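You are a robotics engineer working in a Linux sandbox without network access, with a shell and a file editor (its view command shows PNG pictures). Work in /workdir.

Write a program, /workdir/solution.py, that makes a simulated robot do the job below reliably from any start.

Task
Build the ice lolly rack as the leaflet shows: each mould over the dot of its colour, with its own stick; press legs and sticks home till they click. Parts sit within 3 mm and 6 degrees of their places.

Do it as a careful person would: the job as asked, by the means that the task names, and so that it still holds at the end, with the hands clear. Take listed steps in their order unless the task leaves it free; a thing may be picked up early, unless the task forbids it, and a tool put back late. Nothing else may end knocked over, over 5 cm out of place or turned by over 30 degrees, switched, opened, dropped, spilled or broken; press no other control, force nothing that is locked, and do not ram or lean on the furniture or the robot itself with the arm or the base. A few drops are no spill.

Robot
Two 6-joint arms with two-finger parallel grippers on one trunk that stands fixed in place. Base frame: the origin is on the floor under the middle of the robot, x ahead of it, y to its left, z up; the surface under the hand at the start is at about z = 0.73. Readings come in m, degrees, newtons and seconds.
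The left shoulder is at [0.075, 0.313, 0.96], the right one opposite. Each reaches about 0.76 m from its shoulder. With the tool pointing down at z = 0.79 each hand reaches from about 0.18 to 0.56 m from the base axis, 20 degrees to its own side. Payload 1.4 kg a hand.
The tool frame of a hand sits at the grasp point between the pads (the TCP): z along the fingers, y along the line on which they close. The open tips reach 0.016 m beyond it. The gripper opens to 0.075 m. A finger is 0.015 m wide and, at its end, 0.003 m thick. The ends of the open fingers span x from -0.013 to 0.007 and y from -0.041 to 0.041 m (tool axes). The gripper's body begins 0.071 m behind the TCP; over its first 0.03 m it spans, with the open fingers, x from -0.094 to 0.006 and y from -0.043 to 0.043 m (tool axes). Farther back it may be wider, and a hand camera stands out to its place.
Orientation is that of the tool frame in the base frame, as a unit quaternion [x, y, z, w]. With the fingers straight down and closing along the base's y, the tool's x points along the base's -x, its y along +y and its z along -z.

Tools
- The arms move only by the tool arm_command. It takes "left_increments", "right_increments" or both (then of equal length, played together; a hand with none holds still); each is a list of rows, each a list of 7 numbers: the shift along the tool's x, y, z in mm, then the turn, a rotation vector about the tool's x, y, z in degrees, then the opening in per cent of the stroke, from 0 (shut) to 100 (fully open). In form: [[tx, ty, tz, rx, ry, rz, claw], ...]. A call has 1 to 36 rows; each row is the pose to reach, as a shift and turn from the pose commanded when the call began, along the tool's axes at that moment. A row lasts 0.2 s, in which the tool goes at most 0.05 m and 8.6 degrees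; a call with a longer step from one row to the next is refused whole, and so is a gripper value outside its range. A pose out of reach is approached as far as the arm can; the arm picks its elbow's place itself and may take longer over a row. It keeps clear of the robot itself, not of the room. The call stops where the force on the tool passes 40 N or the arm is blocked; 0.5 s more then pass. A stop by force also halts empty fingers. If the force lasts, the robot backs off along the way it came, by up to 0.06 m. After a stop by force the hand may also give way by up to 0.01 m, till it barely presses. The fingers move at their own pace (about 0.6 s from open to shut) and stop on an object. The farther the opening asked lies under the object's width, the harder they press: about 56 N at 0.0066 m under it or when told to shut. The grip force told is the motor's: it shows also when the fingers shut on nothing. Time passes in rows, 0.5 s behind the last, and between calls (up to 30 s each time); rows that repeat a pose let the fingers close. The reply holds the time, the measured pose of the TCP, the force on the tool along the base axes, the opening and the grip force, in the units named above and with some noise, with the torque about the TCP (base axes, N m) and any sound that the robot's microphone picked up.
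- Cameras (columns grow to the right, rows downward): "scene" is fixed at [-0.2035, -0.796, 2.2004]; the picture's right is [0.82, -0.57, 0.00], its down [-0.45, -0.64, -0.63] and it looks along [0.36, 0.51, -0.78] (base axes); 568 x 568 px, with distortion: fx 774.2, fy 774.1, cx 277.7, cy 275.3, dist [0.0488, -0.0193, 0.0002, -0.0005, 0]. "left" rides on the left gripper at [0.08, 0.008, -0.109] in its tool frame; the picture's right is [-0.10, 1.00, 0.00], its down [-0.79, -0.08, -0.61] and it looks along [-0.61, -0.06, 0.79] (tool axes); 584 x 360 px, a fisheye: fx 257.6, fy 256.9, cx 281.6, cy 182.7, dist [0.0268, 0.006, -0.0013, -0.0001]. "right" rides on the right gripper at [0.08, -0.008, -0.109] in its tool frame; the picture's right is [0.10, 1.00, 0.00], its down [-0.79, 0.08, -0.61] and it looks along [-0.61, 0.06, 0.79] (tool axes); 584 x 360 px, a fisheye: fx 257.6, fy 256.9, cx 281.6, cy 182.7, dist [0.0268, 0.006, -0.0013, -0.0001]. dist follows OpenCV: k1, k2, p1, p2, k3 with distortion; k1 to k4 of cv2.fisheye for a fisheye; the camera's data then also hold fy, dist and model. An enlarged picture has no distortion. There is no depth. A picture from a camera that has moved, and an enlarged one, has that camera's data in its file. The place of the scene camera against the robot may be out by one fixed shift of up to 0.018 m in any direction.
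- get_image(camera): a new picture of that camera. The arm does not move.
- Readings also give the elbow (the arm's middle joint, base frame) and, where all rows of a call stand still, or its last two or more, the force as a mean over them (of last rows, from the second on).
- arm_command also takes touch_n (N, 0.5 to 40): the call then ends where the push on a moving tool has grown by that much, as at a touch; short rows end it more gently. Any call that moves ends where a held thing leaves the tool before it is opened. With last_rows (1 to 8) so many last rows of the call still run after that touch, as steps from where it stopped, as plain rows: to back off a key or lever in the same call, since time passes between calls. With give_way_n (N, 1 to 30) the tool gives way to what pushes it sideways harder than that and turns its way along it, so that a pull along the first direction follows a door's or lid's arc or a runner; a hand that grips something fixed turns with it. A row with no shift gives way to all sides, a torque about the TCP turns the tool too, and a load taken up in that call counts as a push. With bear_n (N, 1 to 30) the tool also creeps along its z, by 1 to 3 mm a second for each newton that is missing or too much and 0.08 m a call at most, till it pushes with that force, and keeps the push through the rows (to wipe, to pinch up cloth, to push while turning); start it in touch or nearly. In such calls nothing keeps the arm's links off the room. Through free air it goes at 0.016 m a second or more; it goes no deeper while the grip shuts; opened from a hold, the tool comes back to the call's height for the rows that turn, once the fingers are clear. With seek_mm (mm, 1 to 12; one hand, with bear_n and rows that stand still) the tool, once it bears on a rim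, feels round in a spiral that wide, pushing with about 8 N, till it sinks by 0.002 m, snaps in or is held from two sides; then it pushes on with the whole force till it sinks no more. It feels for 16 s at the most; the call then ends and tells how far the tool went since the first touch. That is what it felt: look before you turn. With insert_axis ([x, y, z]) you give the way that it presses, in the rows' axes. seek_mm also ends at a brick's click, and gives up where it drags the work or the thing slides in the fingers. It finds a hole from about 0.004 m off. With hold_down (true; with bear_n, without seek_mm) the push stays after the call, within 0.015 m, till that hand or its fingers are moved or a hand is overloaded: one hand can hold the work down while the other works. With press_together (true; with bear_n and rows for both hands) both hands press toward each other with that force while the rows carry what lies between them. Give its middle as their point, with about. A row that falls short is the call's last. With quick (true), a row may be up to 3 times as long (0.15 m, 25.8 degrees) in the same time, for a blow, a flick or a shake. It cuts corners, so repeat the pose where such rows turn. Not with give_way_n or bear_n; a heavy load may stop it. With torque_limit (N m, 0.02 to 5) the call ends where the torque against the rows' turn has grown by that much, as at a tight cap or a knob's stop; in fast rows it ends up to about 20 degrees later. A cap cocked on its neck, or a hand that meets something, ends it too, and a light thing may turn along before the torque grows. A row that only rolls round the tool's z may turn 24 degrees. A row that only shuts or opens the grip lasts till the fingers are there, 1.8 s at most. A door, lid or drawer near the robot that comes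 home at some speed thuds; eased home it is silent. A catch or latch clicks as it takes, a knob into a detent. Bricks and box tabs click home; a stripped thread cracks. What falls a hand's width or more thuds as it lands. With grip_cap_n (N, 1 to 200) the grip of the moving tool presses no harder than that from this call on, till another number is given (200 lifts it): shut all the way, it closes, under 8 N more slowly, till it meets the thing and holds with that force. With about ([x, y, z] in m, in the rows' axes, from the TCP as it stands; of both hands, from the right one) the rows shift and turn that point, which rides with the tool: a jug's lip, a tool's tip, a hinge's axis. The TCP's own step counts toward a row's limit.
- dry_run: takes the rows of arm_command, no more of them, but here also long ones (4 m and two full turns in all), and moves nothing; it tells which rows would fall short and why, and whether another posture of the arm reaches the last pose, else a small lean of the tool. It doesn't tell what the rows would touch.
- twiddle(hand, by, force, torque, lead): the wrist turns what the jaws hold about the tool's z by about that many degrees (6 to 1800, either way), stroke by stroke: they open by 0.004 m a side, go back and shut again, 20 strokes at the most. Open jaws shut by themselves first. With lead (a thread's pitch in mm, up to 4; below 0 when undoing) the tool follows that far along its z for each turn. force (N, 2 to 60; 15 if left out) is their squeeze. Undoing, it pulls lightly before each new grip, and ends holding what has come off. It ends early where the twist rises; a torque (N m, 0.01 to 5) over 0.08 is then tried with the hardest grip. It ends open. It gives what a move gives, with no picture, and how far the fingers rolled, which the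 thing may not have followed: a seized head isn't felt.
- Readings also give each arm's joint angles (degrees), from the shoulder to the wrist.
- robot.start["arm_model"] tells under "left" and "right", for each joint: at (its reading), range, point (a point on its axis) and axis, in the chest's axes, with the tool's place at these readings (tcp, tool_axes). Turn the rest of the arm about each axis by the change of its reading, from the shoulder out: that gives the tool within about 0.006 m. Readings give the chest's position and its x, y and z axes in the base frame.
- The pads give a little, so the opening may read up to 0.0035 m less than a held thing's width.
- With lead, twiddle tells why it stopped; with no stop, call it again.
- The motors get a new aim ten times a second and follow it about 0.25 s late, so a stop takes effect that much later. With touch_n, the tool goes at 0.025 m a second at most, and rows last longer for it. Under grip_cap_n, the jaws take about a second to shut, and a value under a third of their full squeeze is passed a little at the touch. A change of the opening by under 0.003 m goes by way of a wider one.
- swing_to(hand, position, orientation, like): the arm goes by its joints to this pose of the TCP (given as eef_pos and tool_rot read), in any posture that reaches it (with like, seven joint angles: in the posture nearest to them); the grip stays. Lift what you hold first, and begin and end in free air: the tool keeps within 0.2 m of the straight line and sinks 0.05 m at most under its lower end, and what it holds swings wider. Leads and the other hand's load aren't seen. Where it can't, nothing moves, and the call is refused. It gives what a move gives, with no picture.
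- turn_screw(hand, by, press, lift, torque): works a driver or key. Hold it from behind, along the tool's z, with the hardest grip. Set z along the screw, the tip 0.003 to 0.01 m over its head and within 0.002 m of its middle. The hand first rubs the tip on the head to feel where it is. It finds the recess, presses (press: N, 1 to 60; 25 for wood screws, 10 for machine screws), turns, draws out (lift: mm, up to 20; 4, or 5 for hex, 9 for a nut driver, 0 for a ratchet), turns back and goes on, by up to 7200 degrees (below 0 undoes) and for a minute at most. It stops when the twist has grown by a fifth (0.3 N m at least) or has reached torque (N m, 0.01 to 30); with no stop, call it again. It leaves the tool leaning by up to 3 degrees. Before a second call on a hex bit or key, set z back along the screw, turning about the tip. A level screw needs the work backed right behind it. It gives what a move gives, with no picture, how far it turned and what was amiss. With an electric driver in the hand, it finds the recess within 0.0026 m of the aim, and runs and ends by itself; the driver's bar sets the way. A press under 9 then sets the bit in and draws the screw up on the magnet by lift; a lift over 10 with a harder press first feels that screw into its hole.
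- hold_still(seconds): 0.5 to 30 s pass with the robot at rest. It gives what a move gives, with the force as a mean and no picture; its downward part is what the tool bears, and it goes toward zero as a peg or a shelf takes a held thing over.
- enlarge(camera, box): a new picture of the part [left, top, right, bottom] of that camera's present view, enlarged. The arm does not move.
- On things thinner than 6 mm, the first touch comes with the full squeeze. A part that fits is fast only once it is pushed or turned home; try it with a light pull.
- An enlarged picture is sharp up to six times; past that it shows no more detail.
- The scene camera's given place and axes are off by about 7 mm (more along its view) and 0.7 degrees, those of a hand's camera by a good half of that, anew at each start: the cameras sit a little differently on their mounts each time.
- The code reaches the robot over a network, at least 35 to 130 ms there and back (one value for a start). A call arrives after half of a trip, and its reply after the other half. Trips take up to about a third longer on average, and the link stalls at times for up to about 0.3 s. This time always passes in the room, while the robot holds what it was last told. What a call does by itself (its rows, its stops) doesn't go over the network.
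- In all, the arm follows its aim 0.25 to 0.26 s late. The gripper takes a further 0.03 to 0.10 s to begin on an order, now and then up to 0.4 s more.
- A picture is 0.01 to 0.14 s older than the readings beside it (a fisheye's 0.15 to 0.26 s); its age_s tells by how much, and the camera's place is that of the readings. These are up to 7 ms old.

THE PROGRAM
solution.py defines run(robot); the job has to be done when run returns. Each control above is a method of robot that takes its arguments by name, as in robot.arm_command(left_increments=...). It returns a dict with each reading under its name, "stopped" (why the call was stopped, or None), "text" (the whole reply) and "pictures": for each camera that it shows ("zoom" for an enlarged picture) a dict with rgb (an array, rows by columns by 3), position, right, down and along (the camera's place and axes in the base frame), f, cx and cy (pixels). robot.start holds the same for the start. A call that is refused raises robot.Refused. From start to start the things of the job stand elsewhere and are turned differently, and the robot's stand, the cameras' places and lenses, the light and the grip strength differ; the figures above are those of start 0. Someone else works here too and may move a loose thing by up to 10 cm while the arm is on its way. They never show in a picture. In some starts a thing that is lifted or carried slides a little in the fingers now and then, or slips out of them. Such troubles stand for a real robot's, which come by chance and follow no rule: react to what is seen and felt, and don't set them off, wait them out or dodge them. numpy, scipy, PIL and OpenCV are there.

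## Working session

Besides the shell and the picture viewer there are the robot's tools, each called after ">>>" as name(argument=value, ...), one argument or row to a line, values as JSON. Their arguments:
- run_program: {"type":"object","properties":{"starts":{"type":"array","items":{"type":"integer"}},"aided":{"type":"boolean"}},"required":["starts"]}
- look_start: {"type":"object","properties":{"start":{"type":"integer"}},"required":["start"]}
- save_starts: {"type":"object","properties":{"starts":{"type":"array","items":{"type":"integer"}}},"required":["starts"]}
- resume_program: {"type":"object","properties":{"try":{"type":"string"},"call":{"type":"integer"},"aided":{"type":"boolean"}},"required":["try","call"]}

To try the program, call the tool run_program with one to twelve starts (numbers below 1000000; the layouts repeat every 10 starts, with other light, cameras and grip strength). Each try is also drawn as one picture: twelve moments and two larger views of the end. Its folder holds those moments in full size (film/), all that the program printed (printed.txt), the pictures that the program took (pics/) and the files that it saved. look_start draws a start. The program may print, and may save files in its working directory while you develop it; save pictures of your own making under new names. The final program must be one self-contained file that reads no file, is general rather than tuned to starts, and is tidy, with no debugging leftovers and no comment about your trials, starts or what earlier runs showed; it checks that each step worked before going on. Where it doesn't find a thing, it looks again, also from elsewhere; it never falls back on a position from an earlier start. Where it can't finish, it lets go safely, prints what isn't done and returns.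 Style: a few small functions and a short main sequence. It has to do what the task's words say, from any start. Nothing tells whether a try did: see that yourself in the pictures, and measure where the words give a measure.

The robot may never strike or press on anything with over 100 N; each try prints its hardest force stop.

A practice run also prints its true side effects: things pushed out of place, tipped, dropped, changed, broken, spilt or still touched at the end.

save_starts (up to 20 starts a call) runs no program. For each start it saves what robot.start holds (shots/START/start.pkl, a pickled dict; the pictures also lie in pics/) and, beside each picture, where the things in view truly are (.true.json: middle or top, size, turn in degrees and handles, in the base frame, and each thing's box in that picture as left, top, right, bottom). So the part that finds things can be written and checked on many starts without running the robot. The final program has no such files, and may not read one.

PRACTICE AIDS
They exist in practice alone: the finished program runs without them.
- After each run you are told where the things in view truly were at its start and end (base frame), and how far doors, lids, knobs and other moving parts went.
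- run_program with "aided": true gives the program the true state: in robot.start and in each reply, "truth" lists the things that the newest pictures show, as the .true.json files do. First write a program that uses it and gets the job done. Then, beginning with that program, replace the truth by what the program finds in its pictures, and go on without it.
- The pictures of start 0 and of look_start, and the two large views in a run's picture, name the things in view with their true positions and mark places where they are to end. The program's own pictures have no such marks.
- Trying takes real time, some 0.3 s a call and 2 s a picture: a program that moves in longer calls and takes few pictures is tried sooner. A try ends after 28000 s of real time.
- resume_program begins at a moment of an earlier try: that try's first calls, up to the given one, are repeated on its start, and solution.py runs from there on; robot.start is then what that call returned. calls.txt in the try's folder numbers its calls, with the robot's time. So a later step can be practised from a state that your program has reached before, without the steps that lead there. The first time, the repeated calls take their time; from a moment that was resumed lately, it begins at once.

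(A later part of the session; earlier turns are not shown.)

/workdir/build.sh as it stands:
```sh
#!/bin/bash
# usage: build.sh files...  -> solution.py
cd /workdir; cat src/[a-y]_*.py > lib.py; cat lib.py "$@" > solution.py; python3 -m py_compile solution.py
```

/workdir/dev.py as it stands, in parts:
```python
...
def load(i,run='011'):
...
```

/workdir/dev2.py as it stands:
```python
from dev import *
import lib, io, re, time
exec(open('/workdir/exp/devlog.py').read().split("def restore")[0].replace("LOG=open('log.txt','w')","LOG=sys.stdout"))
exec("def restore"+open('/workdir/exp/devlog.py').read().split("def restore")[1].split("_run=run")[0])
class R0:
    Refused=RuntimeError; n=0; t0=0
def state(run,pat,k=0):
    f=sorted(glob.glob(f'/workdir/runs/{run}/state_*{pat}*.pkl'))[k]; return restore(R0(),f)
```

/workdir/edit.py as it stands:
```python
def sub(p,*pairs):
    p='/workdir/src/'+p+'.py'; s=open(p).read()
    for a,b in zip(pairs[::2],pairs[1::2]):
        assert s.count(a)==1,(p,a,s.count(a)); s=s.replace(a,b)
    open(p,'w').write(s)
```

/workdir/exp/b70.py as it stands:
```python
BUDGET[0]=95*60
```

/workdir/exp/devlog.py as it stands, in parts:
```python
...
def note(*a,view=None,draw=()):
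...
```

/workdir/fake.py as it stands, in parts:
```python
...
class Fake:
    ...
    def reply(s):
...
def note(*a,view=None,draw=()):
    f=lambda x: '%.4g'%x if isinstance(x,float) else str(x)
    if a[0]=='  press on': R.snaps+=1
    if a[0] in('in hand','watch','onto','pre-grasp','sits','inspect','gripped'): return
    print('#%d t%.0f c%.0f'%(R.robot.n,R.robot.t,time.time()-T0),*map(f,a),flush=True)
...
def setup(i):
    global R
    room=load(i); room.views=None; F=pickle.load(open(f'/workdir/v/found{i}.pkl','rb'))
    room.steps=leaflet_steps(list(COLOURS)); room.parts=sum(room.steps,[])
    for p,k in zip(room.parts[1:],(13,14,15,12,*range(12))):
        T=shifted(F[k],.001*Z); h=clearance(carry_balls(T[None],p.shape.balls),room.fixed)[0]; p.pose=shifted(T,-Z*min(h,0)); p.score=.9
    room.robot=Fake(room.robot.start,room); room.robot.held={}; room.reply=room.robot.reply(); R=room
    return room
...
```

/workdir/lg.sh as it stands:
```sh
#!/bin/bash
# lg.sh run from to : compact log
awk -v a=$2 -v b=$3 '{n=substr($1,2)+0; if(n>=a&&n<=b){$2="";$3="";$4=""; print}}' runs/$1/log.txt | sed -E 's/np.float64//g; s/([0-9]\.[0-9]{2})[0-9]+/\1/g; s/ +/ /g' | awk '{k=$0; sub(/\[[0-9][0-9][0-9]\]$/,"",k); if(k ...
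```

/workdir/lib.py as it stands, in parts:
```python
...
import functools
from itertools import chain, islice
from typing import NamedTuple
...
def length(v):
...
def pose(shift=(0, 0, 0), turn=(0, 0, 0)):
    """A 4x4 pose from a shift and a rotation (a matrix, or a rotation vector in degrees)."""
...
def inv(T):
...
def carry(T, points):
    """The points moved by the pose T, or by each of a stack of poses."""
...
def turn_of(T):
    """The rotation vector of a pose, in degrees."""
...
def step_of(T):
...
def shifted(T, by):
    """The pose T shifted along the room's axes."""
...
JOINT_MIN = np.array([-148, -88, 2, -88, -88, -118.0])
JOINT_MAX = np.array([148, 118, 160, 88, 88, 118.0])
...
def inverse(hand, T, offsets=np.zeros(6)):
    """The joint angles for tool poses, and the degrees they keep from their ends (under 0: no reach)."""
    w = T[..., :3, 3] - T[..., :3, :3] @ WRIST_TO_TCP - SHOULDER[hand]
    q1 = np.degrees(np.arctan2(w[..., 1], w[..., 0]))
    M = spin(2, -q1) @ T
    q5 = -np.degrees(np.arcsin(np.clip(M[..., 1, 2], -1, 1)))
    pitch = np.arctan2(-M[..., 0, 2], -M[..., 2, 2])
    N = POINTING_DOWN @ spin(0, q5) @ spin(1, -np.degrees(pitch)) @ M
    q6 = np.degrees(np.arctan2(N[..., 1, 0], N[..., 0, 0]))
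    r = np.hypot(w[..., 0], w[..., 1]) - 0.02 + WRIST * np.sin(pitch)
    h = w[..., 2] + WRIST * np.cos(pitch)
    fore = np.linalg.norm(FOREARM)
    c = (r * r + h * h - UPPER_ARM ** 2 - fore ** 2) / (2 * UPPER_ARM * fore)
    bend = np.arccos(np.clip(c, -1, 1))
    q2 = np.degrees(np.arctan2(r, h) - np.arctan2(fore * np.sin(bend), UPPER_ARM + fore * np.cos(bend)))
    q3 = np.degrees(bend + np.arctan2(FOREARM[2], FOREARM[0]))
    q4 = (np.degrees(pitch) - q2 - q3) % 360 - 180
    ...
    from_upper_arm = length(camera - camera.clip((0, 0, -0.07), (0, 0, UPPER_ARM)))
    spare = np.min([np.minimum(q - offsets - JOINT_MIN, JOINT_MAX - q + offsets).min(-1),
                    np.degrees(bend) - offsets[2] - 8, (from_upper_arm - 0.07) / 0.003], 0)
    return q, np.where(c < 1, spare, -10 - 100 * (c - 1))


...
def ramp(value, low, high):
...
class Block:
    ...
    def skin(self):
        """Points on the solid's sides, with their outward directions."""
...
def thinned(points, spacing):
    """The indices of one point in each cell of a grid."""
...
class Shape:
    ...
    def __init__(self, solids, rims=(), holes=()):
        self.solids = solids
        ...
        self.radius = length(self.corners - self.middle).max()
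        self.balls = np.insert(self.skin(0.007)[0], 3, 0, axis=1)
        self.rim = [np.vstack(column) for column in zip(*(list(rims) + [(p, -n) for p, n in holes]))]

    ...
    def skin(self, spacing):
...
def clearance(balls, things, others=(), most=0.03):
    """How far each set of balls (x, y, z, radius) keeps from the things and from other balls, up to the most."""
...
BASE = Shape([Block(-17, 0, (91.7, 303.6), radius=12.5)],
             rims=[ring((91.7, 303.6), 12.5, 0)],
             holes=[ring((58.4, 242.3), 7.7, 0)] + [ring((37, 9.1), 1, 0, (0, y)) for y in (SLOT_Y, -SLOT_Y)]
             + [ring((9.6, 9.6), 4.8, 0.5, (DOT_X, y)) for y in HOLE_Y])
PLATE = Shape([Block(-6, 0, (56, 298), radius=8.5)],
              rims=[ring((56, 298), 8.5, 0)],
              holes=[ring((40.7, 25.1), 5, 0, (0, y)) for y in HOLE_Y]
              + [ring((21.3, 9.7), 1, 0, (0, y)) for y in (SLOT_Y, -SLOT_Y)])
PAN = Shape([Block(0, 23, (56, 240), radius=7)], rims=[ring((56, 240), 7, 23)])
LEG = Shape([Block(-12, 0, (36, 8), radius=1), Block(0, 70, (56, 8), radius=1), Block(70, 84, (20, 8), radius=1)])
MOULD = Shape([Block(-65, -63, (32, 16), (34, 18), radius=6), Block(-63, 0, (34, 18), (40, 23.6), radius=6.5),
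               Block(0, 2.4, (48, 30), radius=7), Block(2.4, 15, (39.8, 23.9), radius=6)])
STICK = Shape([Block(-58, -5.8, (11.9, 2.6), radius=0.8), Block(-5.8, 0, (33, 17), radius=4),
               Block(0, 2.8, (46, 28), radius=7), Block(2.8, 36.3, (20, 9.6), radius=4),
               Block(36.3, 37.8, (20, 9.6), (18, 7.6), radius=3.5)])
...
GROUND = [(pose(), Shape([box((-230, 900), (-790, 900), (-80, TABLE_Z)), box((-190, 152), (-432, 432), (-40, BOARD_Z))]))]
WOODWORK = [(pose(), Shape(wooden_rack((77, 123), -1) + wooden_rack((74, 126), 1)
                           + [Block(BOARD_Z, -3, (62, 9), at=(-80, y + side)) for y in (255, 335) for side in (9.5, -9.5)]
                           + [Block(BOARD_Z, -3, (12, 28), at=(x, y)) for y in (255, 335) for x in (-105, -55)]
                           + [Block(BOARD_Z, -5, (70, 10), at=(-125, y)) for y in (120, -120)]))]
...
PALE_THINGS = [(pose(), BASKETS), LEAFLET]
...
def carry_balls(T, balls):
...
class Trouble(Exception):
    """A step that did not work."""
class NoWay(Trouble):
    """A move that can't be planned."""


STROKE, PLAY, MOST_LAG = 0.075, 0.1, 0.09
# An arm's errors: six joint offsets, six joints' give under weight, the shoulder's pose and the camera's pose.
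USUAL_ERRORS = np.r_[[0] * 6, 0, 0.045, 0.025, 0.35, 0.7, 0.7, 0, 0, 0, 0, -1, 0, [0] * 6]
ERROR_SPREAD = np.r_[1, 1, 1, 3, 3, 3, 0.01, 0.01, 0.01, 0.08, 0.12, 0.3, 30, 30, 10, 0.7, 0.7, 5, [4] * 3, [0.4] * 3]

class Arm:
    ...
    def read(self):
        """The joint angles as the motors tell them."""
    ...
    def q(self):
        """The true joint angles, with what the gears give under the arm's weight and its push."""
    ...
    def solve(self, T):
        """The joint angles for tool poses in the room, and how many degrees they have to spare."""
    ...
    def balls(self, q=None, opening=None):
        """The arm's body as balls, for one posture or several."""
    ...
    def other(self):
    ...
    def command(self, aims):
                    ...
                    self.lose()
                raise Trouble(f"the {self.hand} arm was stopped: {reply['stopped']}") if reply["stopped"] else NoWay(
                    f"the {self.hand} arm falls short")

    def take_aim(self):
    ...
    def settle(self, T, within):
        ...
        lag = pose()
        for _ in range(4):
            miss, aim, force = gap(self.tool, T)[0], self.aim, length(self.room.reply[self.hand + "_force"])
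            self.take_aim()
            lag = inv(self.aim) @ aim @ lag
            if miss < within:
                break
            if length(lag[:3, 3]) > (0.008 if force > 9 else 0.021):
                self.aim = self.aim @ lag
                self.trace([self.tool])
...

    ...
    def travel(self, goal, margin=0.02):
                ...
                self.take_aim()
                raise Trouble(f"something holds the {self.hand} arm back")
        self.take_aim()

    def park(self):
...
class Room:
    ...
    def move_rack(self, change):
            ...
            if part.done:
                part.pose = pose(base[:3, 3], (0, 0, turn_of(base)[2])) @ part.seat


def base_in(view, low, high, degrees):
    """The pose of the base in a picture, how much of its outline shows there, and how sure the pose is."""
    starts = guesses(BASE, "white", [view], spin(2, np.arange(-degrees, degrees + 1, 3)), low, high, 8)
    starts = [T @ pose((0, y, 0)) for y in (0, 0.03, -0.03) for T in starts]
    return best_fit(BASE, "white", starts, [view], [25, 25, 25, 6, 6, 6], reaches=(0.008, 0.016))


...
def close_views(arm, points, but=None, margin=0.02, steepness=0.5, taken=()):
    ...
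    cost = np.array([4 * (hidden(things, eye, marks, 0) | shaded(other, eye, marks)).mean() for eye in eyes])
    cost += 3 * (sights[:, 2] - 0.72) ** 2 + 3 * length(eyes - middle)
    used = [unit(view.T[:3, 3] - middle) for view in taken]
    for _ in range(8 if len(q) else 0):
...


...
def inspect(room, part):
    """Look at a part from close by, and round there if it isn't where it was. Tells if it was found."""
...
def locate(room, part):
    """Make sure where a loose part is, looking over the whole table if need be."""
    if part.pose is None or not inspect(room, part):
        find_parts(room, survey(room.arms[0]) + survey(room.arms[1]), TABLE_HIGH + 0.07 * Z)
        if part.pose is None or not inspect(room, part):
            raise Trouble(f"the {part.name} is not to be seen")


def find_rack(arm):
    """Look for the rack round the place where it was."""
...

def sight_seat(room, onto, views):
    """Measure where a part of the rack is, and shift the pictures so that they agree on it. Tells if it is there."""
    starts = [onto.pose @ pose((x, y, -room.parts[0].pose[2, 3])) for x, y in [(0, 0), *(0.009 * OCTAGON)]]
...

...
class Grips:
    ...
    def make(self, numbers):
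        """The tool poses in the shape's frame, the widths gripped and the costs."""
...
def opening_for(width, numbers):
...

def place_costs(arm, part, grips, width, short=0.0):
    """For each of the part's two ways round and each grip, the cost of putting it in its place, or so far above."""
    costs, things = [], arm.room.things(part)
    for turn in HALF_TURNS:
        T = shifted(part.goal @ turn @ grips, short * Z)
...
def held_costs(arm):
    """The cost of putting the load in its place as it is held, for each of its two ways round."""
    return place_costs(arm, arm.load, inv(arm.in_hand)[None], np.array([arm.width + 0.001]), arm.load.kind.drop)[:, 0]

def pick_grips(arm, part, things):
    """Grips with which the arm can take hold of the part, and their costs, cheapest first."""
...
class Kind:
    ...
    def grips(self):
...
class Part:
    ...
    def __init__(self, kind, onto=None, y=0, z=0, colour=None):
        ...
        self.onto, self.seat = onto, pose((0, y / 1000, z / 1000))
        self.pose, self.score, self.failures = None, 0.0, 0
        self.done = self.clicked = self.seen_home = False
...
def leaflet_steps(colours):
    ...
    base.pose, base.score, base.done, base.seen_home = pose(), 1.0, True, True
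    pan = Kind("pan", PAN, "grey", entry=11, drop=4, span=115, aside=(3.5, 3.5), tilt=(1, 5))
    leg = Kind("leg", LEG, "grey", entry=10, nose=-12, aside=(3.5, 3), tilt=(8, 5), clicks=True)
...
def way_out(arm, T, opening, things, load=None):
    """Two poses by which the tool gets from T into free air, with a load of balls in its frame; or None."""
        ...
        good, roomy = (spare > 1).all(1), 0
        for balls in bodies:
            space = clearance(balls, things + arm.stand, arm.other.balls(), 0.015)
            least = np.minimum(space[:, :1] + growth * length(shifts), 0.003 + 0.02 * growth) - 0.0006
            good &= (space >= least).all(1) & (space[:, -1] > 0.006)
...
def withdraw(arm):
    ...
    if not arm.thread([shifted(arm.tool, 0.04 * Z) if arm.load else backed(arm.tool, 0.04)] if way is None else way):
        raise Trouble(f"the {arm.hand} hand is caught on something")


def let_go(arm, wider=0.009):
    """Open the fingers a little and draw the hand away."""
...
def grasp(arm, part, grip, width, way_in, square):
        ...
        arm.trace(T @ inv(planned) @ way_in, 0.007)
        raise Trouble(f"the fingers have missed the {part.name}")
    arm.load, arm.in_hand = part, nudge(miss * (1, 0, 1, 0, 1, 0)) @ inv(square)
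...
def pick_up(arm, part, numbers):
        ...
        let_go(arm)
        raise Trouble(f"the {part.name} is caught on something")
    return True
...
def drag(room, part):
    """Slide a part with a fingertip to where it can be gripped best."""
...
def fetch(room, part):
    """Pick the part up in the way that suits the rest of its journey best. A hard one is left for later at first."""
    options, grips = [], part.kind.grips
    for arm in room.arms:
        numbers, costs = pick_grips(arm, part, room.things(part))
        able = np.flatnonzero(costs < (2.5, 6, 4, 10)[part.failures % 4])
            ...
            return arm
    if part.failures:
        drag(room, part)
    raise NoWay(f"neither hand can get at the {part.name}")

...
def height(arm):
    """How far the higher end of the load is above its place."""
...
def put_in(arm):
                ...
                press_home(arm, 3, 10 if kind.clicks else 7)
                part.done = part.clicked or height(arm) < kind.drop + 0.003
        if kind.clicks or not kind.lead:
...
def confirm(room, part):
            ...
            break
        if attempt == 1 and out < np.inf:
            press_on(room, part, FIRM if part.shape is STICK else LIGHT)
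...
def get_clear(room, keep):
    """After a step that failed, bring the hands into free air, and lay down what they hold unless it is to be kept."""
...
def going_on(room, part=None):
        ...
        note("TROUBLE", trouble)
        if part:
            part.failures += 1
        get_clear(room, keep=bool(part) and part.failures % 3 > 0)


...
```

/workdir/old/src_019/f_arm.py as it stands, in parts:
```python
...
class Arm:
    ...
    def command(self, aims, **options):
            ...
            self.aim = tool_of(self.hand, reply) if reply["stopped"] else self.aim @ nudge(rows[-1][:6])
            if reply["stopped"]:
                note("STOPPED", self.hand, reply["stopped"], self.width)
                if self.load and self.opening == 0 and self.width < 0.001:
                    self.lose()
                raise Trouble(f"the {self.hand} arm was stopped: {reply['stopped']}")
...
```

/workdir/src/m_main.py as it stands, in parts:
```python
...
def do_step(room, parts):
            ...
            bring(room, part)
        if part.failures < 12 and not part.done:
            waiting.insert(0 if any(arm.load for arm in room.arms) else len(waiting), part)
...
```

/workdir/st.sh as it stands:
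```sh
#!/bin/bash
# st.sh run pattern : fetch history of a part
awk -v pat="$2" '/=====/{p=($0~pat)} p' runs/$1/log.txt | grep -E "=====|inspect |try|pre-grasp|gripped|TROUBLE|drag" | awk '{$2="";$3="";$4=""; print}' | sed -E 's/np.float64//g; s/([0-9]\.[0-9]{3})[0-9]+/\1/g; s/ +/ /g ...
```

```bash
cd /workdir; cat > e1.py <<'E'
from edit import sub
sub('a_geom',
"""    spare = np.min([np.minimum(q - offsets - JOINT_MIN, JOINT_MAX - q + offsets).min(-1),
""",
"""    spare = np.min([np.minimum(q - offsets.clip(-1) - JOINT_MIN, JOINT_MAX - q + offsets.clip(None, 1)).min(-1),
""")
sub('c_shape',
"""        self.balls = np.insert(self.skin(0.007)[0], 3, 0, axis=1)
""",
"""        points = self.skin(0.0001)[0]
        points = points[np.argsort(-length(points[:, :2]))]
        self.balls = np.insert(points[thinned(points, 0.007)], 3, 0, axis=1)
""")
sub('f_arm',
'''    """A move that can't be planned."""

''','''    """A move that can't be planned."""


class Snag(Trouble):
    """A move that something was in the way of."""

''',
"""                raise Trouble(f"the {self.hand} arm was stopped: {reply['stopped']}") if reply["stopped"] else NoWay(
                    f"the {self.hand} arm falls short")
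""",
"""                if reply["stopped"]:
                    raise Snag(f"the {self.hand} arm was stopped: {reply['stopped']}")
                raise NoWay(f"the {self.hand} arm falls short")
""",
"""        for _ in range(4):
            miss, aim, force""","""        for tries_left in range(4, -1, -1):
            miss, aim, force""",
"""            if miss < within:
                break
            if length(lag[:3, 3]) > (0.008 if force > 9 else 0.021):
""",
"""            if miss < within or miss < 0.003 and not tries_left:
                break
            if not tries_left or length(lag[:3, 3]) > (0.008 if force > 9 else 0.021):
                note("held up", miss, force, length(lag[:3, 3]), tries_left)
""",
"""raise Trouble(f"something holds the""","""raise Snag(f"something holds the""")
sub('g_room',
"""                part.pose = pose(base[:3, 3], (0, 0, turn_of(base)[2])) @ part.seat
""",
"""                part.pose = pose(base[:3, 3], (0, 0, turn_of(base)[2])) @ part.seat

    def move_board(self, change):
        \"\"\"Shift the board with its woodwork and the loose parts on it.\"\"\"
        self.fixed = [(change @ T, shape) for T, shape in self.fixed[:len(GROUND + WOODWORK)]] + PALE_THINGS
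        for part in self.parts:
            if not part.done and part.pose is not None and abs(part.pose[1, 3]) < 0.43:
                part.pose = change @ part.pose
""")
sub('h_find',
"""    cost += 3 * (sights[:, 2] - 0.72) ** 2 + 3 * length(eyes - middle)
""",
"""    cost += 3 * (sights[:, 2] - 0.72) ** 2 + 3 * length(eyes - middle) + 0.4 * ramp(q[:, 2], 50, 30)
""",
"""        if part.pose is None or not inspect(room, part):
            raise""","""        if part.pose is None or not inspect(room, part):
            part.failures += 2
            raise""",
"""def sight_seat(room, onto, views):
""",
'''def find_board(room):
    """See if the board has been dragged, going by the rack that stands on it."""
    arm, before = min(room.arms, key=lambda arm: bool(arm.load)), room.parts[0].pose
    arm.other.park()
    find_rack(arm)
    change = room.parts[0].pose @ inv(before)
    change, corners = shifted(change, -change[2, 3] * Z), WOODWORK[0][1].corners
    note("board", step_of(change))
    if length(carry(change, corners) - corners).max() > 0.006:
        room.move_board(change)


def sight_seat(room, onto, views):
''')
sub('i_plan',
'''def place_costs(arm, part, grips, width, short=0.0):
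    """For each of the part's two ways round and each grip, the cost of putting it in its place, or so far above."""
    costs, things = [], arm.room.things(part)
''',
'''def place_costs(arm, part, grips, width, held=False):
    """For each of the part's two ways round and each grip, the cost of putting it in its place.

    A grip that is only planned must have some room to spare; from one that is held, the part may slide the last bit.
    """
    costs, things = [], arm.room.things(part)
    short = part.kind.drop if held else min(part.kind.drop - 0.0015, 0)
''',
"np.array([arm.width + 0.001]), arm.load.kind.drop)","np.array([arm.width + 0.001]), held=True)")
sub('j_parts',
"entry=11, drop=4, span=115","entry=11, span=115",
"self.pose, self.score, self.failures = None, 0.0, 0","self.pose, self.score, self.failures, self.snags = None, 0.0, 0, 0")
sub('k_moves',
"""        for balls in bodies:
            space = clearance(balls, things + arm.stand, arm.other.balls(), 0.015)
""",
"""        for balls, near in product(bodies, (things[:len(GROUND)], things[len(GROUND):] + arm.stand)):
            space = clearance(balls, near, arm.other.balls(), 0.015)
""",
"""        raise Trouble(f"the {arm.hand} hand is caught on something")


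def let_go""","""        raise Snag(f"the {arm.hand} hand is caught on something")


def let_go""",
"""raise Trouble(f"the fingers have missed""","""raise Snag(f"the fingers have missed""",
"""raise Trouble(f"the {part.name} is caught on""","""raise Snag(f"the {part.name} is caught on""",
"""        raise Trouble(f"the {arm.hand} hand is caught on something")
    arm.trace""","""        raise Snag(f"the {arm.hand} hand is caught on something")
    arm.trace""",
"""    options, grips = [], part.kind.grips
    for arm in room.arms:
""","""    options, grips = [], part.kind.grips
    for arm in room.arms if part.snags < 2 else []:
""",
"""    if part.failures:
        drag(room, part)
""","""    part.snags %= 2
    if part.failures:
        drag(room, part)
""")
sub('a_geom',"import chain, islice","import chain, islice, product")
sub('l_place',
"height(arm) < kind.drop + 0.003","height(arm) < (0.003 if kind.clicks else 0.005)",
"if attempt == 1 and out < np.inf:","if attempt == 1 and out < np.inf and part.shape is not PAN:")
sub('m_main',
"""        if part:
            part.failures += 1
        get_clear(room, keep=bool(part) and part.failures % 3 > 0)
""",
"""        snag = bool(part) and isinstance(trouble, Snag)
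        rack = [(other.pose, other.shape) for other in room.parts if other.done]
        aside = snag and all(clearance(arm.balls()[None], rack, most=0.1)[0] > 0.06 for arm in room.arms)
        if part:
            part.failures, part.snags = part.failures + 1, part.snags + snag
        get_clear(room, keep=bool(part) and part.failures % 3 > 0)
        if aside:
            with contextlib.suppress(Trouble):
                find_board(room)
""")
E
PYTHONPATH=. python3 e1.py && ./build.sh exp/devlog.py exp/b70.py && python3 -c "
from lib import *
for n,s in dict(MOULD=MOULD,STICK=STICK,LEG=LEG,PAN=PAN,PLATE=PLATE,BASE=BASE).items(): print(n,len(s.balls),np.abs(s.balls[:,:3]).max(0)*1e3,s.balls[:,2].min(),s.balls[:,2].max())
"; ./lg.sh 024_start73 480 620 150 | grep -v "onto\|watch" | head -60
```

```text
MOULD 198 [24. 15. 63.] -0.063 0.015
STICK 110 [23. 14. 58.] -0.058 0.0363
LEG 272 [28.  4. 84.] -0.012 0.084
PAN 336 [ 28. 120.  23.] 0.0 0.023
PLATE 200 [ 28. 149.   6.] -0.006 0.0
BASE 324 [ 45.85 151.8   17.  ] -0.017 0.0
#483 sits red mould 0.83 [ 0.16 0.03 0.04 -0.78 0.15 -2.82] 0.15 [065]
#483 ===== orange mould 0
#493 inspect 0.86 [-0.42 2.47 -0.09 -0.58 -0.69 2.76] [067]
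#493 try left 4.73 [ 1. 0. 2.89 -0.52 252.58 -12.01 0.53]
#493 try left 5.02 [ 1. 0. 4.38 -35.69 228.57 -13.79 2.69]
#493 try left 5.05 [ 1. 0. 4.65 -37.55 235.02 -14.94 -1.35]
#493 try left 5.20 [ 1. 1. 2.98 -29.02 274.86 10.91 -8.59]
#493 try left 5.47 [ 1. 1. 3.38 -42.22 269.48 11.4 -5.81]
#493 try left 5.53 [ 1. 1. 4.33 -31.18 280.33 9.82 -12.61]
#493 try left 5.76 [ 1. 0. -0.37 5.38 243.55 -11.29 -1.15]
#493 try left 25.45 [ 1. 0. 4.26 -22.41 241.86 -16.89 -6.03]
#493 try left 25.73 [ 1. 0. 2.95 -22.41 248.06 -11.96 4.48]
#493 try left 26.25 [ 1. 0. 7.73 -44.95 229.97 -13.06 5.74]
#493 try left 61.54 [ 1. 1. 5.38 -18.8 273.34 11.83 -11.68]
#493 TROUBLE neither hand can get at the orange mould
#493 ===== yellow mould 0
#499 inspect 0.98 [-0.65 -0.35 -0.13 -0.08 0.09 -2.18] [068]
#499 try left 1.41 [ 1. 1. -3. 15. 217.45 0. 0. ]
#504 pre-grasp 0.92 [ 1.23 -0.21 -0.05 0.04 0.14 0.04] [069]
#510 gripped [-0.58 -1.19 -0.66 0.09 -0.26 -0.03] 0.03 0.03
#514 own left 0.18 pass None
#521 in hand [ 0.5 0.08 0.26 0.38 -0.93 0.47]
#526 entered [ 0.1 -0. 56. ] h56.0 [-0.1 -0.1 0.1] [1.4, 0.6, 0.9] m1
#527 lowered [ 0.5 -0.7 21.7] h21.7 [-0.2 -0.5 0.1] [0.5, 0.3, 0.8] m1
#534 sits yellow mould 0.79 [-0.13 -1.22 0.08 -0.09 0.08 -0.23] 0.11 [076]
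#534 ===== green mould 0
#544 inspect 0.98 [-0.01 -0.91 1.02 -0.57 0.12 -0.1 ] [078]
#544 try left 1.41 [ 0. 0. -9.91 14.34 163.68 0.9 4.84]
#549 pre-grasp 0.89 [-0.28 -0.46 0.33 -0.83 0.51 0.2 ] [079]
#555 gripped [-0.52 0.36 -0.53 -0.05 -0.05 -0.05] 0.02 0.02
#557 own left 0.37 pass None
#565 in hand [ 0.17 -0.26 -0.22 -2.07 -0.41 -1.01]
#569 HEARD ['heard: snap']
#569 entered [ 0.8 -1.3 63.8] h63.8 [-0.6 -0.6 -0.2] [1.4, -1.7, 3.9] m0
#576 in hand [-0.05 0.44 0.46 0.15 -0.42 0.17]
#578 entered [ 2.5 -0.3 52.2] h52.2 [ 0.2 -0.2 0.2] [1.9, -0.8, 0.7] m0
#579 lowered [ 2.1 0.3 16.3] h16.3 [ 0.2 -0.1 0.2] [-5.7, 4.5, -0.5] m0
#586 sits green mould 0.84 [ 0.71 0.97 0.06 -0.58 -0.25 0.37] 0.20 [090]
#586 ===== blue mould 0
#595 inspect 0.88 [-0.19 0.21 0.7 -0.81 0.81 -0.82] [092]
#595 try right 1.49 [ 0. 1. 2.7 13.34 228.12 3.65 2.91]
#602 pre-grasp 0.68 [-0.05 1.64 0.31 -0.55 -0.07 0.09] [093]
#606 gripped [-0.24 -0.91 -1.04 0.08 0.16 0.01] 0.02 0.02
#608 own right 0.47 pass None
```

```bash
cd /workdir; sed -i 's/part.failures < 12 and/part.failures < 14 and/' src/m_main.py; ./build.sh exp/devlog.py exp/b70.py; time python3 -c "import lib"; export OMP_NUM_THREADS=1; (python3 fake.py 4 3 1 7 > v/fa.txt 2>&1 &); python3 fake.py 8 9 0 > v/fb.txt 2>&1; sleep 60; grep -h "END\|TROUBLE\|LAYOUT\|Error\|!!!" v/fa.txt v/fb.txt | cut -c1-150
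```

```text
    room=setup(i); print('LAYOUT',i); T0=time.time()
FileNotFoundError: [Errno 2] No such file or directory: '/workdir/runs/011_start14/data.pkl'
    room=setup(i); print('LAYOUT',i); T0=time.time()
FileNotFoundError: [Errno 2] No such file or directory: '/workdir/runs/011_start18/data.pkl'
real	0m0.517s
user	0m0.657s
sys	0m0.064s
```

```bash
cd /workdir; python3 - <<'E'
s=open('fake.py').read()
a=s.index("    room=load(i); room.views"); b=s.index("    room.robot=Fake(")
s=s[:a]+"""    import dev2
    room=dev2.state('024_start7%d'%i,'surveyed'); room.robot.start=room.reply
    for p in room.parts:
        p.snags=0
        if p.pose is None: print('   not found',p.name)
"""+s[b:]
s=s.replace("'gripped'): return","'gripped','board'): return")
open('fake.py','w').write(s)
E
export OMP_NUM_THREADS=1; (python3 fake.py 4 3 1 7 > v/fa.txt 2>&1 &); timeout 560 python3 fake.py 8 9 0 > v/fb.txt 2>&1;  grep -h "END\|TROUBLE\|LAYOUT\|Error\|!!!" v/fa.txt v/fb.txt | cut -c1-150
```

```text
LAYOUT 4
END 4 [] calls 766 pics 134 t 1169 cpu 76
LAYOUT 3
END 3 [] calls 779 pics 136 t 1182 cpu 89
LAYOUT 1
#332 t509 c31 TROUBLE neither hand can get at the blue mould
#491 t754 c52 TROUBLE neither hand can get at the orange stick
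#727 t1151 c93 TROUBLE no finger reaches the spot to press on
#734 t1161 c104 TROUBLE no finger reaches the spot to press on
#741 t1171 c115 TROUBLE no finger reaches the spot to press on
#748 t1182 c125 TROUBLE no finger reaches the spot to press on
END 1 [] calls 827 pics 147 t 1296 cpu 130
LAYOUT 7
END 7 [] calls 746 pics 132 t 1138 cpu 69
LAYOUT 8
#218 t330 c31 TROUBLE neither hand can get at the orange mould
END 8 [] calls 823 pics 143 t 1262 cpu 103
LAYOUT 9
#569 t849 c62 TROUBLE neither hand can get at the green stick
#671 t1004 c97 TROUBLE no finger reaches the spot to press on
#677 t1012 c121 TROUBLE no finger reaches the spot to press on
#684 t1021 c143 TROUBLE no finger reaches the spot to press on
#690 t1028 c164 TROUBLE no finger reaches the spot to press on
#697 t1038 c185 TROUBLE no finger reaches the spot to press on
#703 t1047 c206 TROUBLE no finger reaches the spot to press on
#709 t1056 c228 TROUBLE no finger reaches the spot to press on
#715 t1062 c251 TROUBLE no finger reaches the spot to press on
#721 t1071 c272 TROUBLE no finger reaches the spot to press on
#727 t1080 c296 TROUBLE no finger reaches the spot to press on
#733 t1087 c316 TROUBLE no finger reaches the spot to press on
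#739 t1093 c337 TROUBLE no finger reaches the spot to press on
END 9 [] calls 818 pics 159 t 1209 cpu 342
LAYOUT 0
#446 t649 c41 TROUBLE neither hand can get at the orange stick
#658 t983 c73 TROUBLE neither hand can get at the orange stick
END 0 [] calls 738 pics 134 t 1108 cpu 79
```

```bash
cd /workdir; awk '/===== green stick/{p=1} /===== (blue|purple|red|orange|yellow)/{p=0} /LAYOUT 0/{exit} /LAYOUT 9/{l=1} l&&p' v/fb.txt | cut -c1-200 | awk '/ try /{n++; if(n<3)print; next} {n=0; print}' | head -70; ./st.sh 023_start59 "green stick" | head -30; python3 - <<'E'
from dev2 import *
for run in ('024_start79','023_start59'):
    room=state(run,'surveyed')
    for p in room.parts:
        if 'stick' in p.name: print(run,p.name,round(p.score,2),step_of(p.pose),p.pose[:3,2],[round(1e3*clearance(carry_balls(p.pose[None],p.shape.balls),t)[0],1) for t in (GROUND,room.things(p)[1:])])
E
```

```text
#560 t832 c59 ===== green stick 0
#569 t849 c62 try right 3.965 [  1.     0.    -0.89 -52.3  290.37  -2.61  -2.35]
#569 t849 c62 try right 5.53 [  1.     0.     3.32  17.94 236.85   1.45  -2.24]
neither hand can get at the green stick.
#569 t849 c62 TROUBLE neither hand can get at the green stick
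#663 t991 c75 ===== green stick 1
#671 t1004 c77 try right 3.818 [  1.     0.     0.78 -54.83 288.78   3.11  -1.82]
#671 t1004 c77 try right 6.02 [  1.     0.     0.81  15.99 234.88  -1.22   1.24]
#671 t1004 c97 drag {(np.float64(0.035), np.float64(0.0), np.float64(0.0)): np.float64(1.480209612860599), (np.float64(0.024748737341529166), np.float64(0.024748737341529162), np.float64(0.0)): np.flo
no finger reaches the spot to press on.
#671 t1004 c97 TROUBLE no finger reaches the spot to press on
#671 t1004 c97 ===== green stick 2
#677 t1012 c99 try right 3.728 [  1.     0.     0.86 -53.85 289.29   1.06  -8.19]
#677 t1012 c99 try right 4.788 [  1.     0.   -12.31 -39.15 300.03   7.73  -3.03]
#677 t1012 c120 drag {(np.float64(0.035), np.float64(0.0), np.float64(0.0)): np.float64(1.3590863402691467), (np.float64(0.024748737341529166), np.float64(0.024748737341529162), np.float64(0.0)): np.f
no finger reaches the spot to press on.
#677 t1012 c121 TROUBLE no finger reaches the spot to press on
#677 t1012 c121 ===== green stick 3
#684 t1021 c122 try right 3.732 [  1.     0.    -1.1  -53.61 288.6    1.1   -4.3 ]
#684 t1021 c123 try right 5.446 [  1.     0.     2.27   6.53 231.19 -10.22  -0.54]
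#684 t1021 c143 drag {(np.float64(0.035), np.float64(0.0), np.float64(0.0)): np.float64(1.3907797292142785), (np.float64(0.024748737341529166), np.float64(0.024748737341529162), np.float64(0.0)): np.f
no finger reaches the spot to press on.
#684 t1021 c143 TROUBLE no finger reaches the spot to press on
#684 t1021 c143 ===== green stick 4
#690 t1028 c144 try right 3.822 [  1.     0.    -1.12 -52.25 289.05  -1.29  -6.65]
#690 t1028 c145 try right 5.936 [  1.     0.     2.89  16.09 234.65   0.79   0.02]
#690 t1028 c164 drag {(np.float64(0.035), np.float64(0.0), np.float64(0.0)): np.float64(1.4280423068117598), (np.float64(0.024748737341529166), np.float64(0.024748737341529162), np.float64(0.0)): np.f
no finger reaches the spot to press on.
#690 t1028 c164 TROUBLE no finger reaches the spot to press on
#690 t1028 c164 ===== green stick 5
#697 t1038 c166 try right 3.842 [  1.     0.    -4.56 -50.46 290.54   1.4   -8.69]
#697 t1038 c166 try right 5.642 [  1.     0.     0.99   6.47 231.32  -6.45  -5.23]
#697 t1038 c185 drag {(np.float64(0.035), np.float64(0.0), np.float64(0.0)): np.float64(1.3908181505251056), (np.float64(0.024748737341529166), np.float64(0.024748737341529162), np.float64(0.0)): np.f
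no finger reaches the spot to press on.
#697 t1038 c185 TROUBLE no finger reaches the spot to press on
#697 t1038 c185 ===== green stick 6
#703 t1047 c187 try right 3.817 [  1.     0.     0.85 -53.01 288.91   4.15  -7.37]
#703 t1047 c187 try right 6.083 [  1.     0.     2.    15.   234.19   0.     0.  ]
#703 t1047 c206 drag {(np.float64(0.035), np.float64(0.0), np.float64(0.0)): np.float64(1.3642679328250755), (np.float64(0.024748737341529166), np.float64(0.024748737341529162), np.float64(0.0)): np.f
no finger reaches the spot to press on.
#703 t1047 c206 TROUBLE no finger reaches the spot to press on
#703 t1047 c206 ===== green stick 7
#709 t1056 c208 try right 3.741 [  1.     0.    -1.9  -51.32 291.19   1.38  -6.69]
#709 t1056 c208 try right 5.108 [  1.     0.     3.23  17.85 238.87  -4.3    1.4 ]
#709 t1056 c228 drag {(np.float64(0.035), np.float64(0.0), np.float64(0.0)): np.float64(1.3869991159848953), (np.float64(0.024748737341529166), np.float64(0.024748737341529162), np.float64(0.0)): np.f
no finger reaches the spot to press on.
#709 t1056 c228 TROUBLE no finger reaches the spot to press on
#709 t1056 c228 ===== green stick 8
#715 t1062 c230 try right 3.775 [  1.     0.    -2.96 -53.35 288.53   1.71  -4.17]
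#715 t1062 c231 try right 4.111 [  1.     0.    -9.44 -42.45 295.7    6.73  -5.98]
#715 t1062 c250 drag {(np.float64(0.035), np.float64(0.0), np.float64(0.0)): np.float64(1.414420669952325), (np.float64(0.024748737341529166), np.float64(0.024748737341529162), np.float64(0.0)): np.fl
no finger reaches the spot to press on.
#715 t1062 c251 TROUBLE no finger reaches the spot to press on
#715 t1062 c251 ===== green stick 9
#721 t1071 c252 try right 3.911 [  1.     0.     0.88 -55.28 287.53   6.56  -5.84]
#721 t1071 c252 try right 5.988 [  1.     0.     5.17   5.78 228.57   0.75 -14.22]
#721 t1071 c272 drag {(np.float64(0.035), np.float64(0.0), np.float64(0.0)): np.float64(1.383408028658804), (np.float64(0.024748737341529166), np.float64(0.024748737341529162), np.float64(0.0)): np.fl
no finger reaches the spot to press on.
#721 t1071 c272 TROUBLE no finger reaches the spot to press on
#721 t1071 c272 ===== green stick 10
#727 t1080 c274 try right 3.716 [  1.     0.     0.83 -54.13 289.32   0.49  -6.52]
#727 t1080 c274 try right 5.279 [  1.     0.     2.54   5.72 230.37  -7.41  -6.11]
#727 t1080 c295 drag {(np.float64(0.035), np.float64(0.0), np.float64(0.0)): np.float64(1.3928132707579408), (np.float64(0.024748737341529166), np.float64(0.024748737341529162), np.float64(0.0)): np.f
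no finger reaches the spot to press on.
#727 t1080 c296 TROUBLE no finger reaches the spot to press on
#727 t1080 c296 ===== green stick 11
#733 t1087 c297 try right 3.846 [  1.     0.    -0.75 -54.29 288.07   8.54  -6.91]
#733 t1087 c298 try right 6.083 [  1.     0.     2.    15.   234.19   0.     0.  ]
#733 t1087 c316 drag {(np.float64(0.035), np.float64(0.0), np.float64(0.0)): np.float64(1.4101678342140322), (np.float64(0.024748737341529166), np.float64(0.024748737341529162), np.float64(0.0)): np.f
no finger reaches the spot to press on.
#920 ===== green stick 0
#926 inspect 0.794 [ 0.42 -1.77 2.87 1.22 0.41 5.26] [182]
#926 try right 5.821 [ 1. 1. -4. 28. 111.38 0. 0. ] (2)
#930 pre-grasp 0.946 [ 1.35 -0.3 -0.32 0.05 -0.07 -0. ] [183]
#933 gripped [ 0.05 0.05 -0.18 -0.36 0.12 -0.14] 0.018 0.020
#937 TROUBLE the right arm was stopped: stopped in row 12 (right hand): the force on the tool passed its limit
#938 ===== green stick 1
#938 TROUBLE the right arm finds no free way
#939 ===== green stick 2
#965 pre-grasp 0.935 [ 2.15 -0.84 -0.01 1.09 0.41 -0.73] [189]
#971 gripped [ 0.19 -0.61 -0.36 0. 0.01 -0.16] 0.002 0.002
#1017 pre-grasp 0.96 [-0.09 -1.13 -0.35 0.24 -0.25 -0.36] [200]
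#1024 gripped [-0.46 1.19 0.77 -0.48 -0.12 0.06] 0.008 0.008
024_start79 red stick 0.84 [ 83.45  53.11  -2.11 100.84 -35.7  -30.35] [-0.64 -0.73 -0.26] [np.float64(0.0), np.float64(7.2)]
024_start79 orange stick 0.79 [ 176.85 -342.47  -15.42  -72.46  -48.92   41.36] [-0.86  0.5   0.09] [np.float64(-3.3), np.float64(19.6)]
024_start79 yellow stick 0.72 [ 104.56 -118.83   -3.32  -64.69  105.39  -84.52] [ 0.81 -0.52 -0.27] [np.float64(-2.1), np.float64(14.9)]
024_start79 green stick 0.75 [  81.68 -319.51   -2.86   73.46  -87.75  -65.98] [-0.96  0.14 -0.25] [np.float64(-0.6), np.float64(19.4)]
024_start79 blue stick 0.9 [ -57.69 -205.97   -3.27   34.07 -127.43  -99.52] [-0.44  0.86 -0.25] [np.float64(-1.3), np.float64(11.2)]
024_start79 purple stick 0.89 [   0.01 -382.05   -2.88   57.89 -105.89  -81.57] [-0.82  0.52 -0.25] [np.float64(-0.2), np.float64(29.8)]
023_start59 red stick 0.84 [ 83.33  51.73  -3.19 102.04 -32.66 -32.86] [-0.64 -0.73 -0.26] [np.float64(-1.9), np.float64(7.1)]
023_start59 orange stick 0.66 [ 178.79 -343.88  -15.77   47.05  -87.99  -91.29] [-0.86  0.51  0.07] [np.float64(-2.4), np.float64(20.4)]
023_start59 yellow stick 0.72 [ 105.35 -120.14   -2.89   96.51   51.56   39.77] [ 0.81 -0.52 -0.28] [np.float64(-0.6), np.float64(15.5)]
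023_start59 green stick 0.7 [  83.39 -320.92   -3.34  -81.5   -76.49   52.19] [-0.95  0.15 -0.27] [np.float64(-1.9), np.float64(19.1)]
023_start59 blue stick 0.87 [ -55.84 -207.11   -3.96   34.76 -127.73  -99.43] [-0.44  0.86 -0.26] [np.float64(-2.1), np.float64(10.7)]
023_start59 purple stick 0.84 [   1.87 -383.04   -3.61   59.19 -106.46  -81.42] [-0.81  0.52 -0.27] [np.float64(-1.0), np.float64(27.9)]
```

```bash
cd /workdir; cat > t59.py <<'E'
from dev2 import *
room=state('024_start79','surveyed')
part=[p for p in room.parts if p.name=='green stick'][0]
for p in room.parts:
    p.snags=0
    if p.onto and p.shape is not STICK or p.name in('red stick','orange stick','yellow stick'): p.done=True; p.pose=p.goal
arm=room.arms[1]
print(np.array(arm.other.q))
things=room.things(part)
numbers,costs=pick_grips(arm,part,things)
for n,c in list(zip(numbers,costs))[:30]:
    (grip, square), (width, _), _ = part.kind.grips.make(n * np.array([[1] * 7, [1] * 5 + [0] * 2]))
    opening, T = opening_for(width, n), part.pose @ grip
    wi = way_out(arm, T, opening, things + [(part.pose, part.shape)])
    lift = way_out(arm, T, width, things, carry_balls(inv(grip), part.shape.balls))
    print(round(c,1),n.round(0),T[:3,2],round(width*1e3),arm.solve(T)[0].round(0),'in',None if wi is None else ((wi[:,:3,3]-T[:3,3])*1e3).round(0).tolist(),'lift',None if lift is None else ((lift[:,:3,3]-T[:3,3])*1e3).round(0).tolist())
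E
OMP_NUM_THREADS=1 python3 t59.py | cut -c1-200
```

```text
[ 54.51 -20.05 100.08  80.04  -0.41  -0.39]
1.3 [  1.   0.  -3. -53. 290.  -1.  -8.] [-0.09 -0.   -1.  ] 10 [-11.  62.  60.  64.   1.  -9.] in [[3.0, 0.0, 35.0], [6.0, 0.0, 65.0]] lift None
1.4 [  1.   0.   3.  19. 237.  -2.  -0.] [ 0.73 -0.1  -0.67] 20 [-15.  26. 153. -45.  -5.  -6.] in [[-26.0, 4.0, 24.0], [-26.0, 4.0, 54.0]] lift None
1.7 [  1.   0.  -3. -47. 293.  -0.  -8.] [-0.15 -0.   -0.99] 10 [-10.  66.  55.  69.   2. -10.] in [[8.0, 0.0, 9.0], [8.0, 0.0, 69.0]] lift None
1.8 [  1.   0. -13. -43. 296.   7. -10.] [-0.21 -0.12 -0.97] 10 [-7. 70. 50. 73.  9. -9.] in [[8.0, 0.0, 9.0], [8.0, 0.0, 69.0]] lift None
1.8 [  1.   0. -13. -43. 296.   3. -12.] [-0.21 -0.04 -0.98] 10 [ -9.  71.  49.  74.   5. -11.] in None lift None
1.8 [  1.   0.  -6. -46. 297.  10.  -5.] [-0.24 -0.17 -0.96] 10 [-7. 72. 46. 76. 12. -3.] in None lift None
1.9 [  1.   0.   4.  29. 249.  -5.  -3.] [ 0.58 -0.03 -0.81] 20 [-15.  23. 143. -20.  -7. -10.] in [[-20.0, 1.0, 29.0], [-41.0, 6.0, 50.0]] lift None
1.9 [  1.   0.  -2. -49. 297.  -6. -10.] [-0.19  0.11 -0.97] 10 [-12.  72.  42.  79.  -4. -13.] in None lift None
2.0 [  1.   0.   4.  28. 248.  -4.  -6.] [ 0.59 -0.04 -0.8 ] 20 [-15.  23. 145. -22.  -6. -12.] in [[-21.0, 1.0, 28.0], [-41.0, 6.0, 49.0]] lift None
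2.0 [  1.   0.   3.  17. 231.   0.  -3.] [ 0.79 -0.15 -0.59] 20 [-13.  30. 157. -59.  -2.  -7.] in [[-9.0, 2.0, 7.0], [-9.0, 2.0, 67.0]] lift None
2.1 [  1.   0.   4.  30. 246.  -3.  -1.] [ 0.62 -0.06 -0.78] 20 [-15.  23. 147. -26.  -5.  -7.] in [[-22.0, 2.0, 27.0], [-40.0, 4.0, 51.0]] lift None
2.7 [  1.   0.  -6. -59. 276.  -2.  -5.] [ 0.15 -0.01 -0.99] 10 [-11.  49.  83.  41.  -1.  -8.] in [[38.0, 0.0, 46.0], [-3.0, 9.0, 89.0]] lift None
4.1 [  1.   0.   3.   7. 233. -14.   2.] [ 0.78  0.1  -0.61] 46 [-23.  29. 150. -46. -23.  -9.] in [[-27.0, -4.0, 21.0], [-51.0, -7.0, 40.0]] lift None
4.2 [  1.   0.   6.   4. 230. -16.   6.] [ 0.82  0.14 -0.56] 46 [-25.  31. 151. -51. -27.  -7.] in [[-29.0, -5.0, 20.0], [-29.0, -5.0, 50.0]] lift None
4.7 [  1.   0.  10.   4. 227.  -0.  -7.] [ 0.83 -0.14 -0.54] 46 [-13.  31. 158. -65.  -2. -11.] in None lift None
11.6 [  1.   0.   4.  33. 232.  -2.  -3.] [ 0.79 -0.1  -0.6 ] 20 [-15.  30. 160. -62.  -6.  -9.] in None lift None
15.9 [  1.   0.  12.   0. 232.  -6.  -7.] [ 0.79 -0.04 -0.61] 46 [-16.  26. 153. -49. -10. -13.] in [[-28.0, 1.0, 21.0], [-28.0, 1.0, 51.0]] lift None
16.3 [  1.   0.   1. -47. 279.  19.  -9.] [ 0.04 -0.36 -0.93] 10 [-3. 51. 82. 45. 21. -3.] in [[38.0, 0.0, 46.0], [-3.0, 9.0, 89.0]] lift None
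18.2 [  1.   0.   0. -30. 256.  -2.  -3.] [ 0.48 -0.07 -0.87] 10 [-12.  30. 122.   0.  -2.  -7.] in None lift None
18.3 [  1.   0.  -5. -61. 262. -11.  -6.] [ 0.39  0.11 -0.91] 10 [-15.  40. 102.  18. -12. -14.] in [[38.0, 0.0, 46.0], [-3.0, 9.0, 89.0]] lift None
18.5 [  1.   0.  -2. -39. 245.  -9.  -3.] [ 0.64  0.03 -0.76] 10 [-16.  29. 130. -17. -12. -11.] in [[-21.0, -1.0, 56.0], [-21.0, -1.0, 116.0]] lift None
18.6 [  1.   0. -12.  -0. 234.   2.   4.] [ 0.76 -0.17 -0.63] 46 [-13.  33. 150. -52.  -0.  -0.] in None lift None
18.8 [  1.   0.   2.  27. 268.  -3.   5.] [ 0.29 -0.02 -0.96] 20 [-14.  30. 122.  12.  -3.  -1.] in [[-17.0, 1.0, 57.0], [-35.0, 2.0, 115.0]] lift None
18.9 [  1.   0.   1.   5. 251.  -6.   3.] [ 0.55 -0.01 -0.83] 46 [-16.  26. 135. -12.  -8.  -4.] in [[0.0, 12.0, 2.0], [-33.0, 12.0, 52.0]] lift None
19.0 [  1.   0.  -3. -52. 245.  -3.   8.] [ 0.64 -0.08 -0.77] 10 [-14.  31. 128. -17.  -4.   2.] in [[0.0, 12.0, 2.0], [0.0, 12.0, 62.0]] lift None
19.0 [  1.   0.   2.   4. 298.  20.  -2.] [-0.26 -0.34 -0.9 ] 46 [-3. 61. 72. 64. 21.  4.] in None lift None
19.3 [  1.   0.  11.   0. 255.  -6. -14.] [ 0.5  -0.   -0.86] 46 [-13.  24. 131.  -4.  -6. -19.] in [[0.0, 12.0, 2.0], [-41.0, 21.0, 44.0]] lift [[-59.0, 0.0, 9.0], [-90.0, 0.0, 61.0]]
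19.3 [  1.   0.   1.   3. 293.  22.  -4.] [-0.2  -0.38 -0.9 ] 46 [-2. 57. 78. 58. 23.  4.] in None lift None
19.4 [  1.   0.   2. -17. 287.  -7.  -9.] [-0.02  0.1  -0.99] 10 [-13.  51.  82.  51.  -5. -13.] in [[-38.0, 0.0, 46.0], [-80.0, 9.0, 89.0]] lift None
19.5 [  1.   0.   1.  22. 311.  -1.  -6.] [-0.43  0.05 -0.9 ] 46 [-11.  71.  56.  80.   2.  -7.] in None lift None
```

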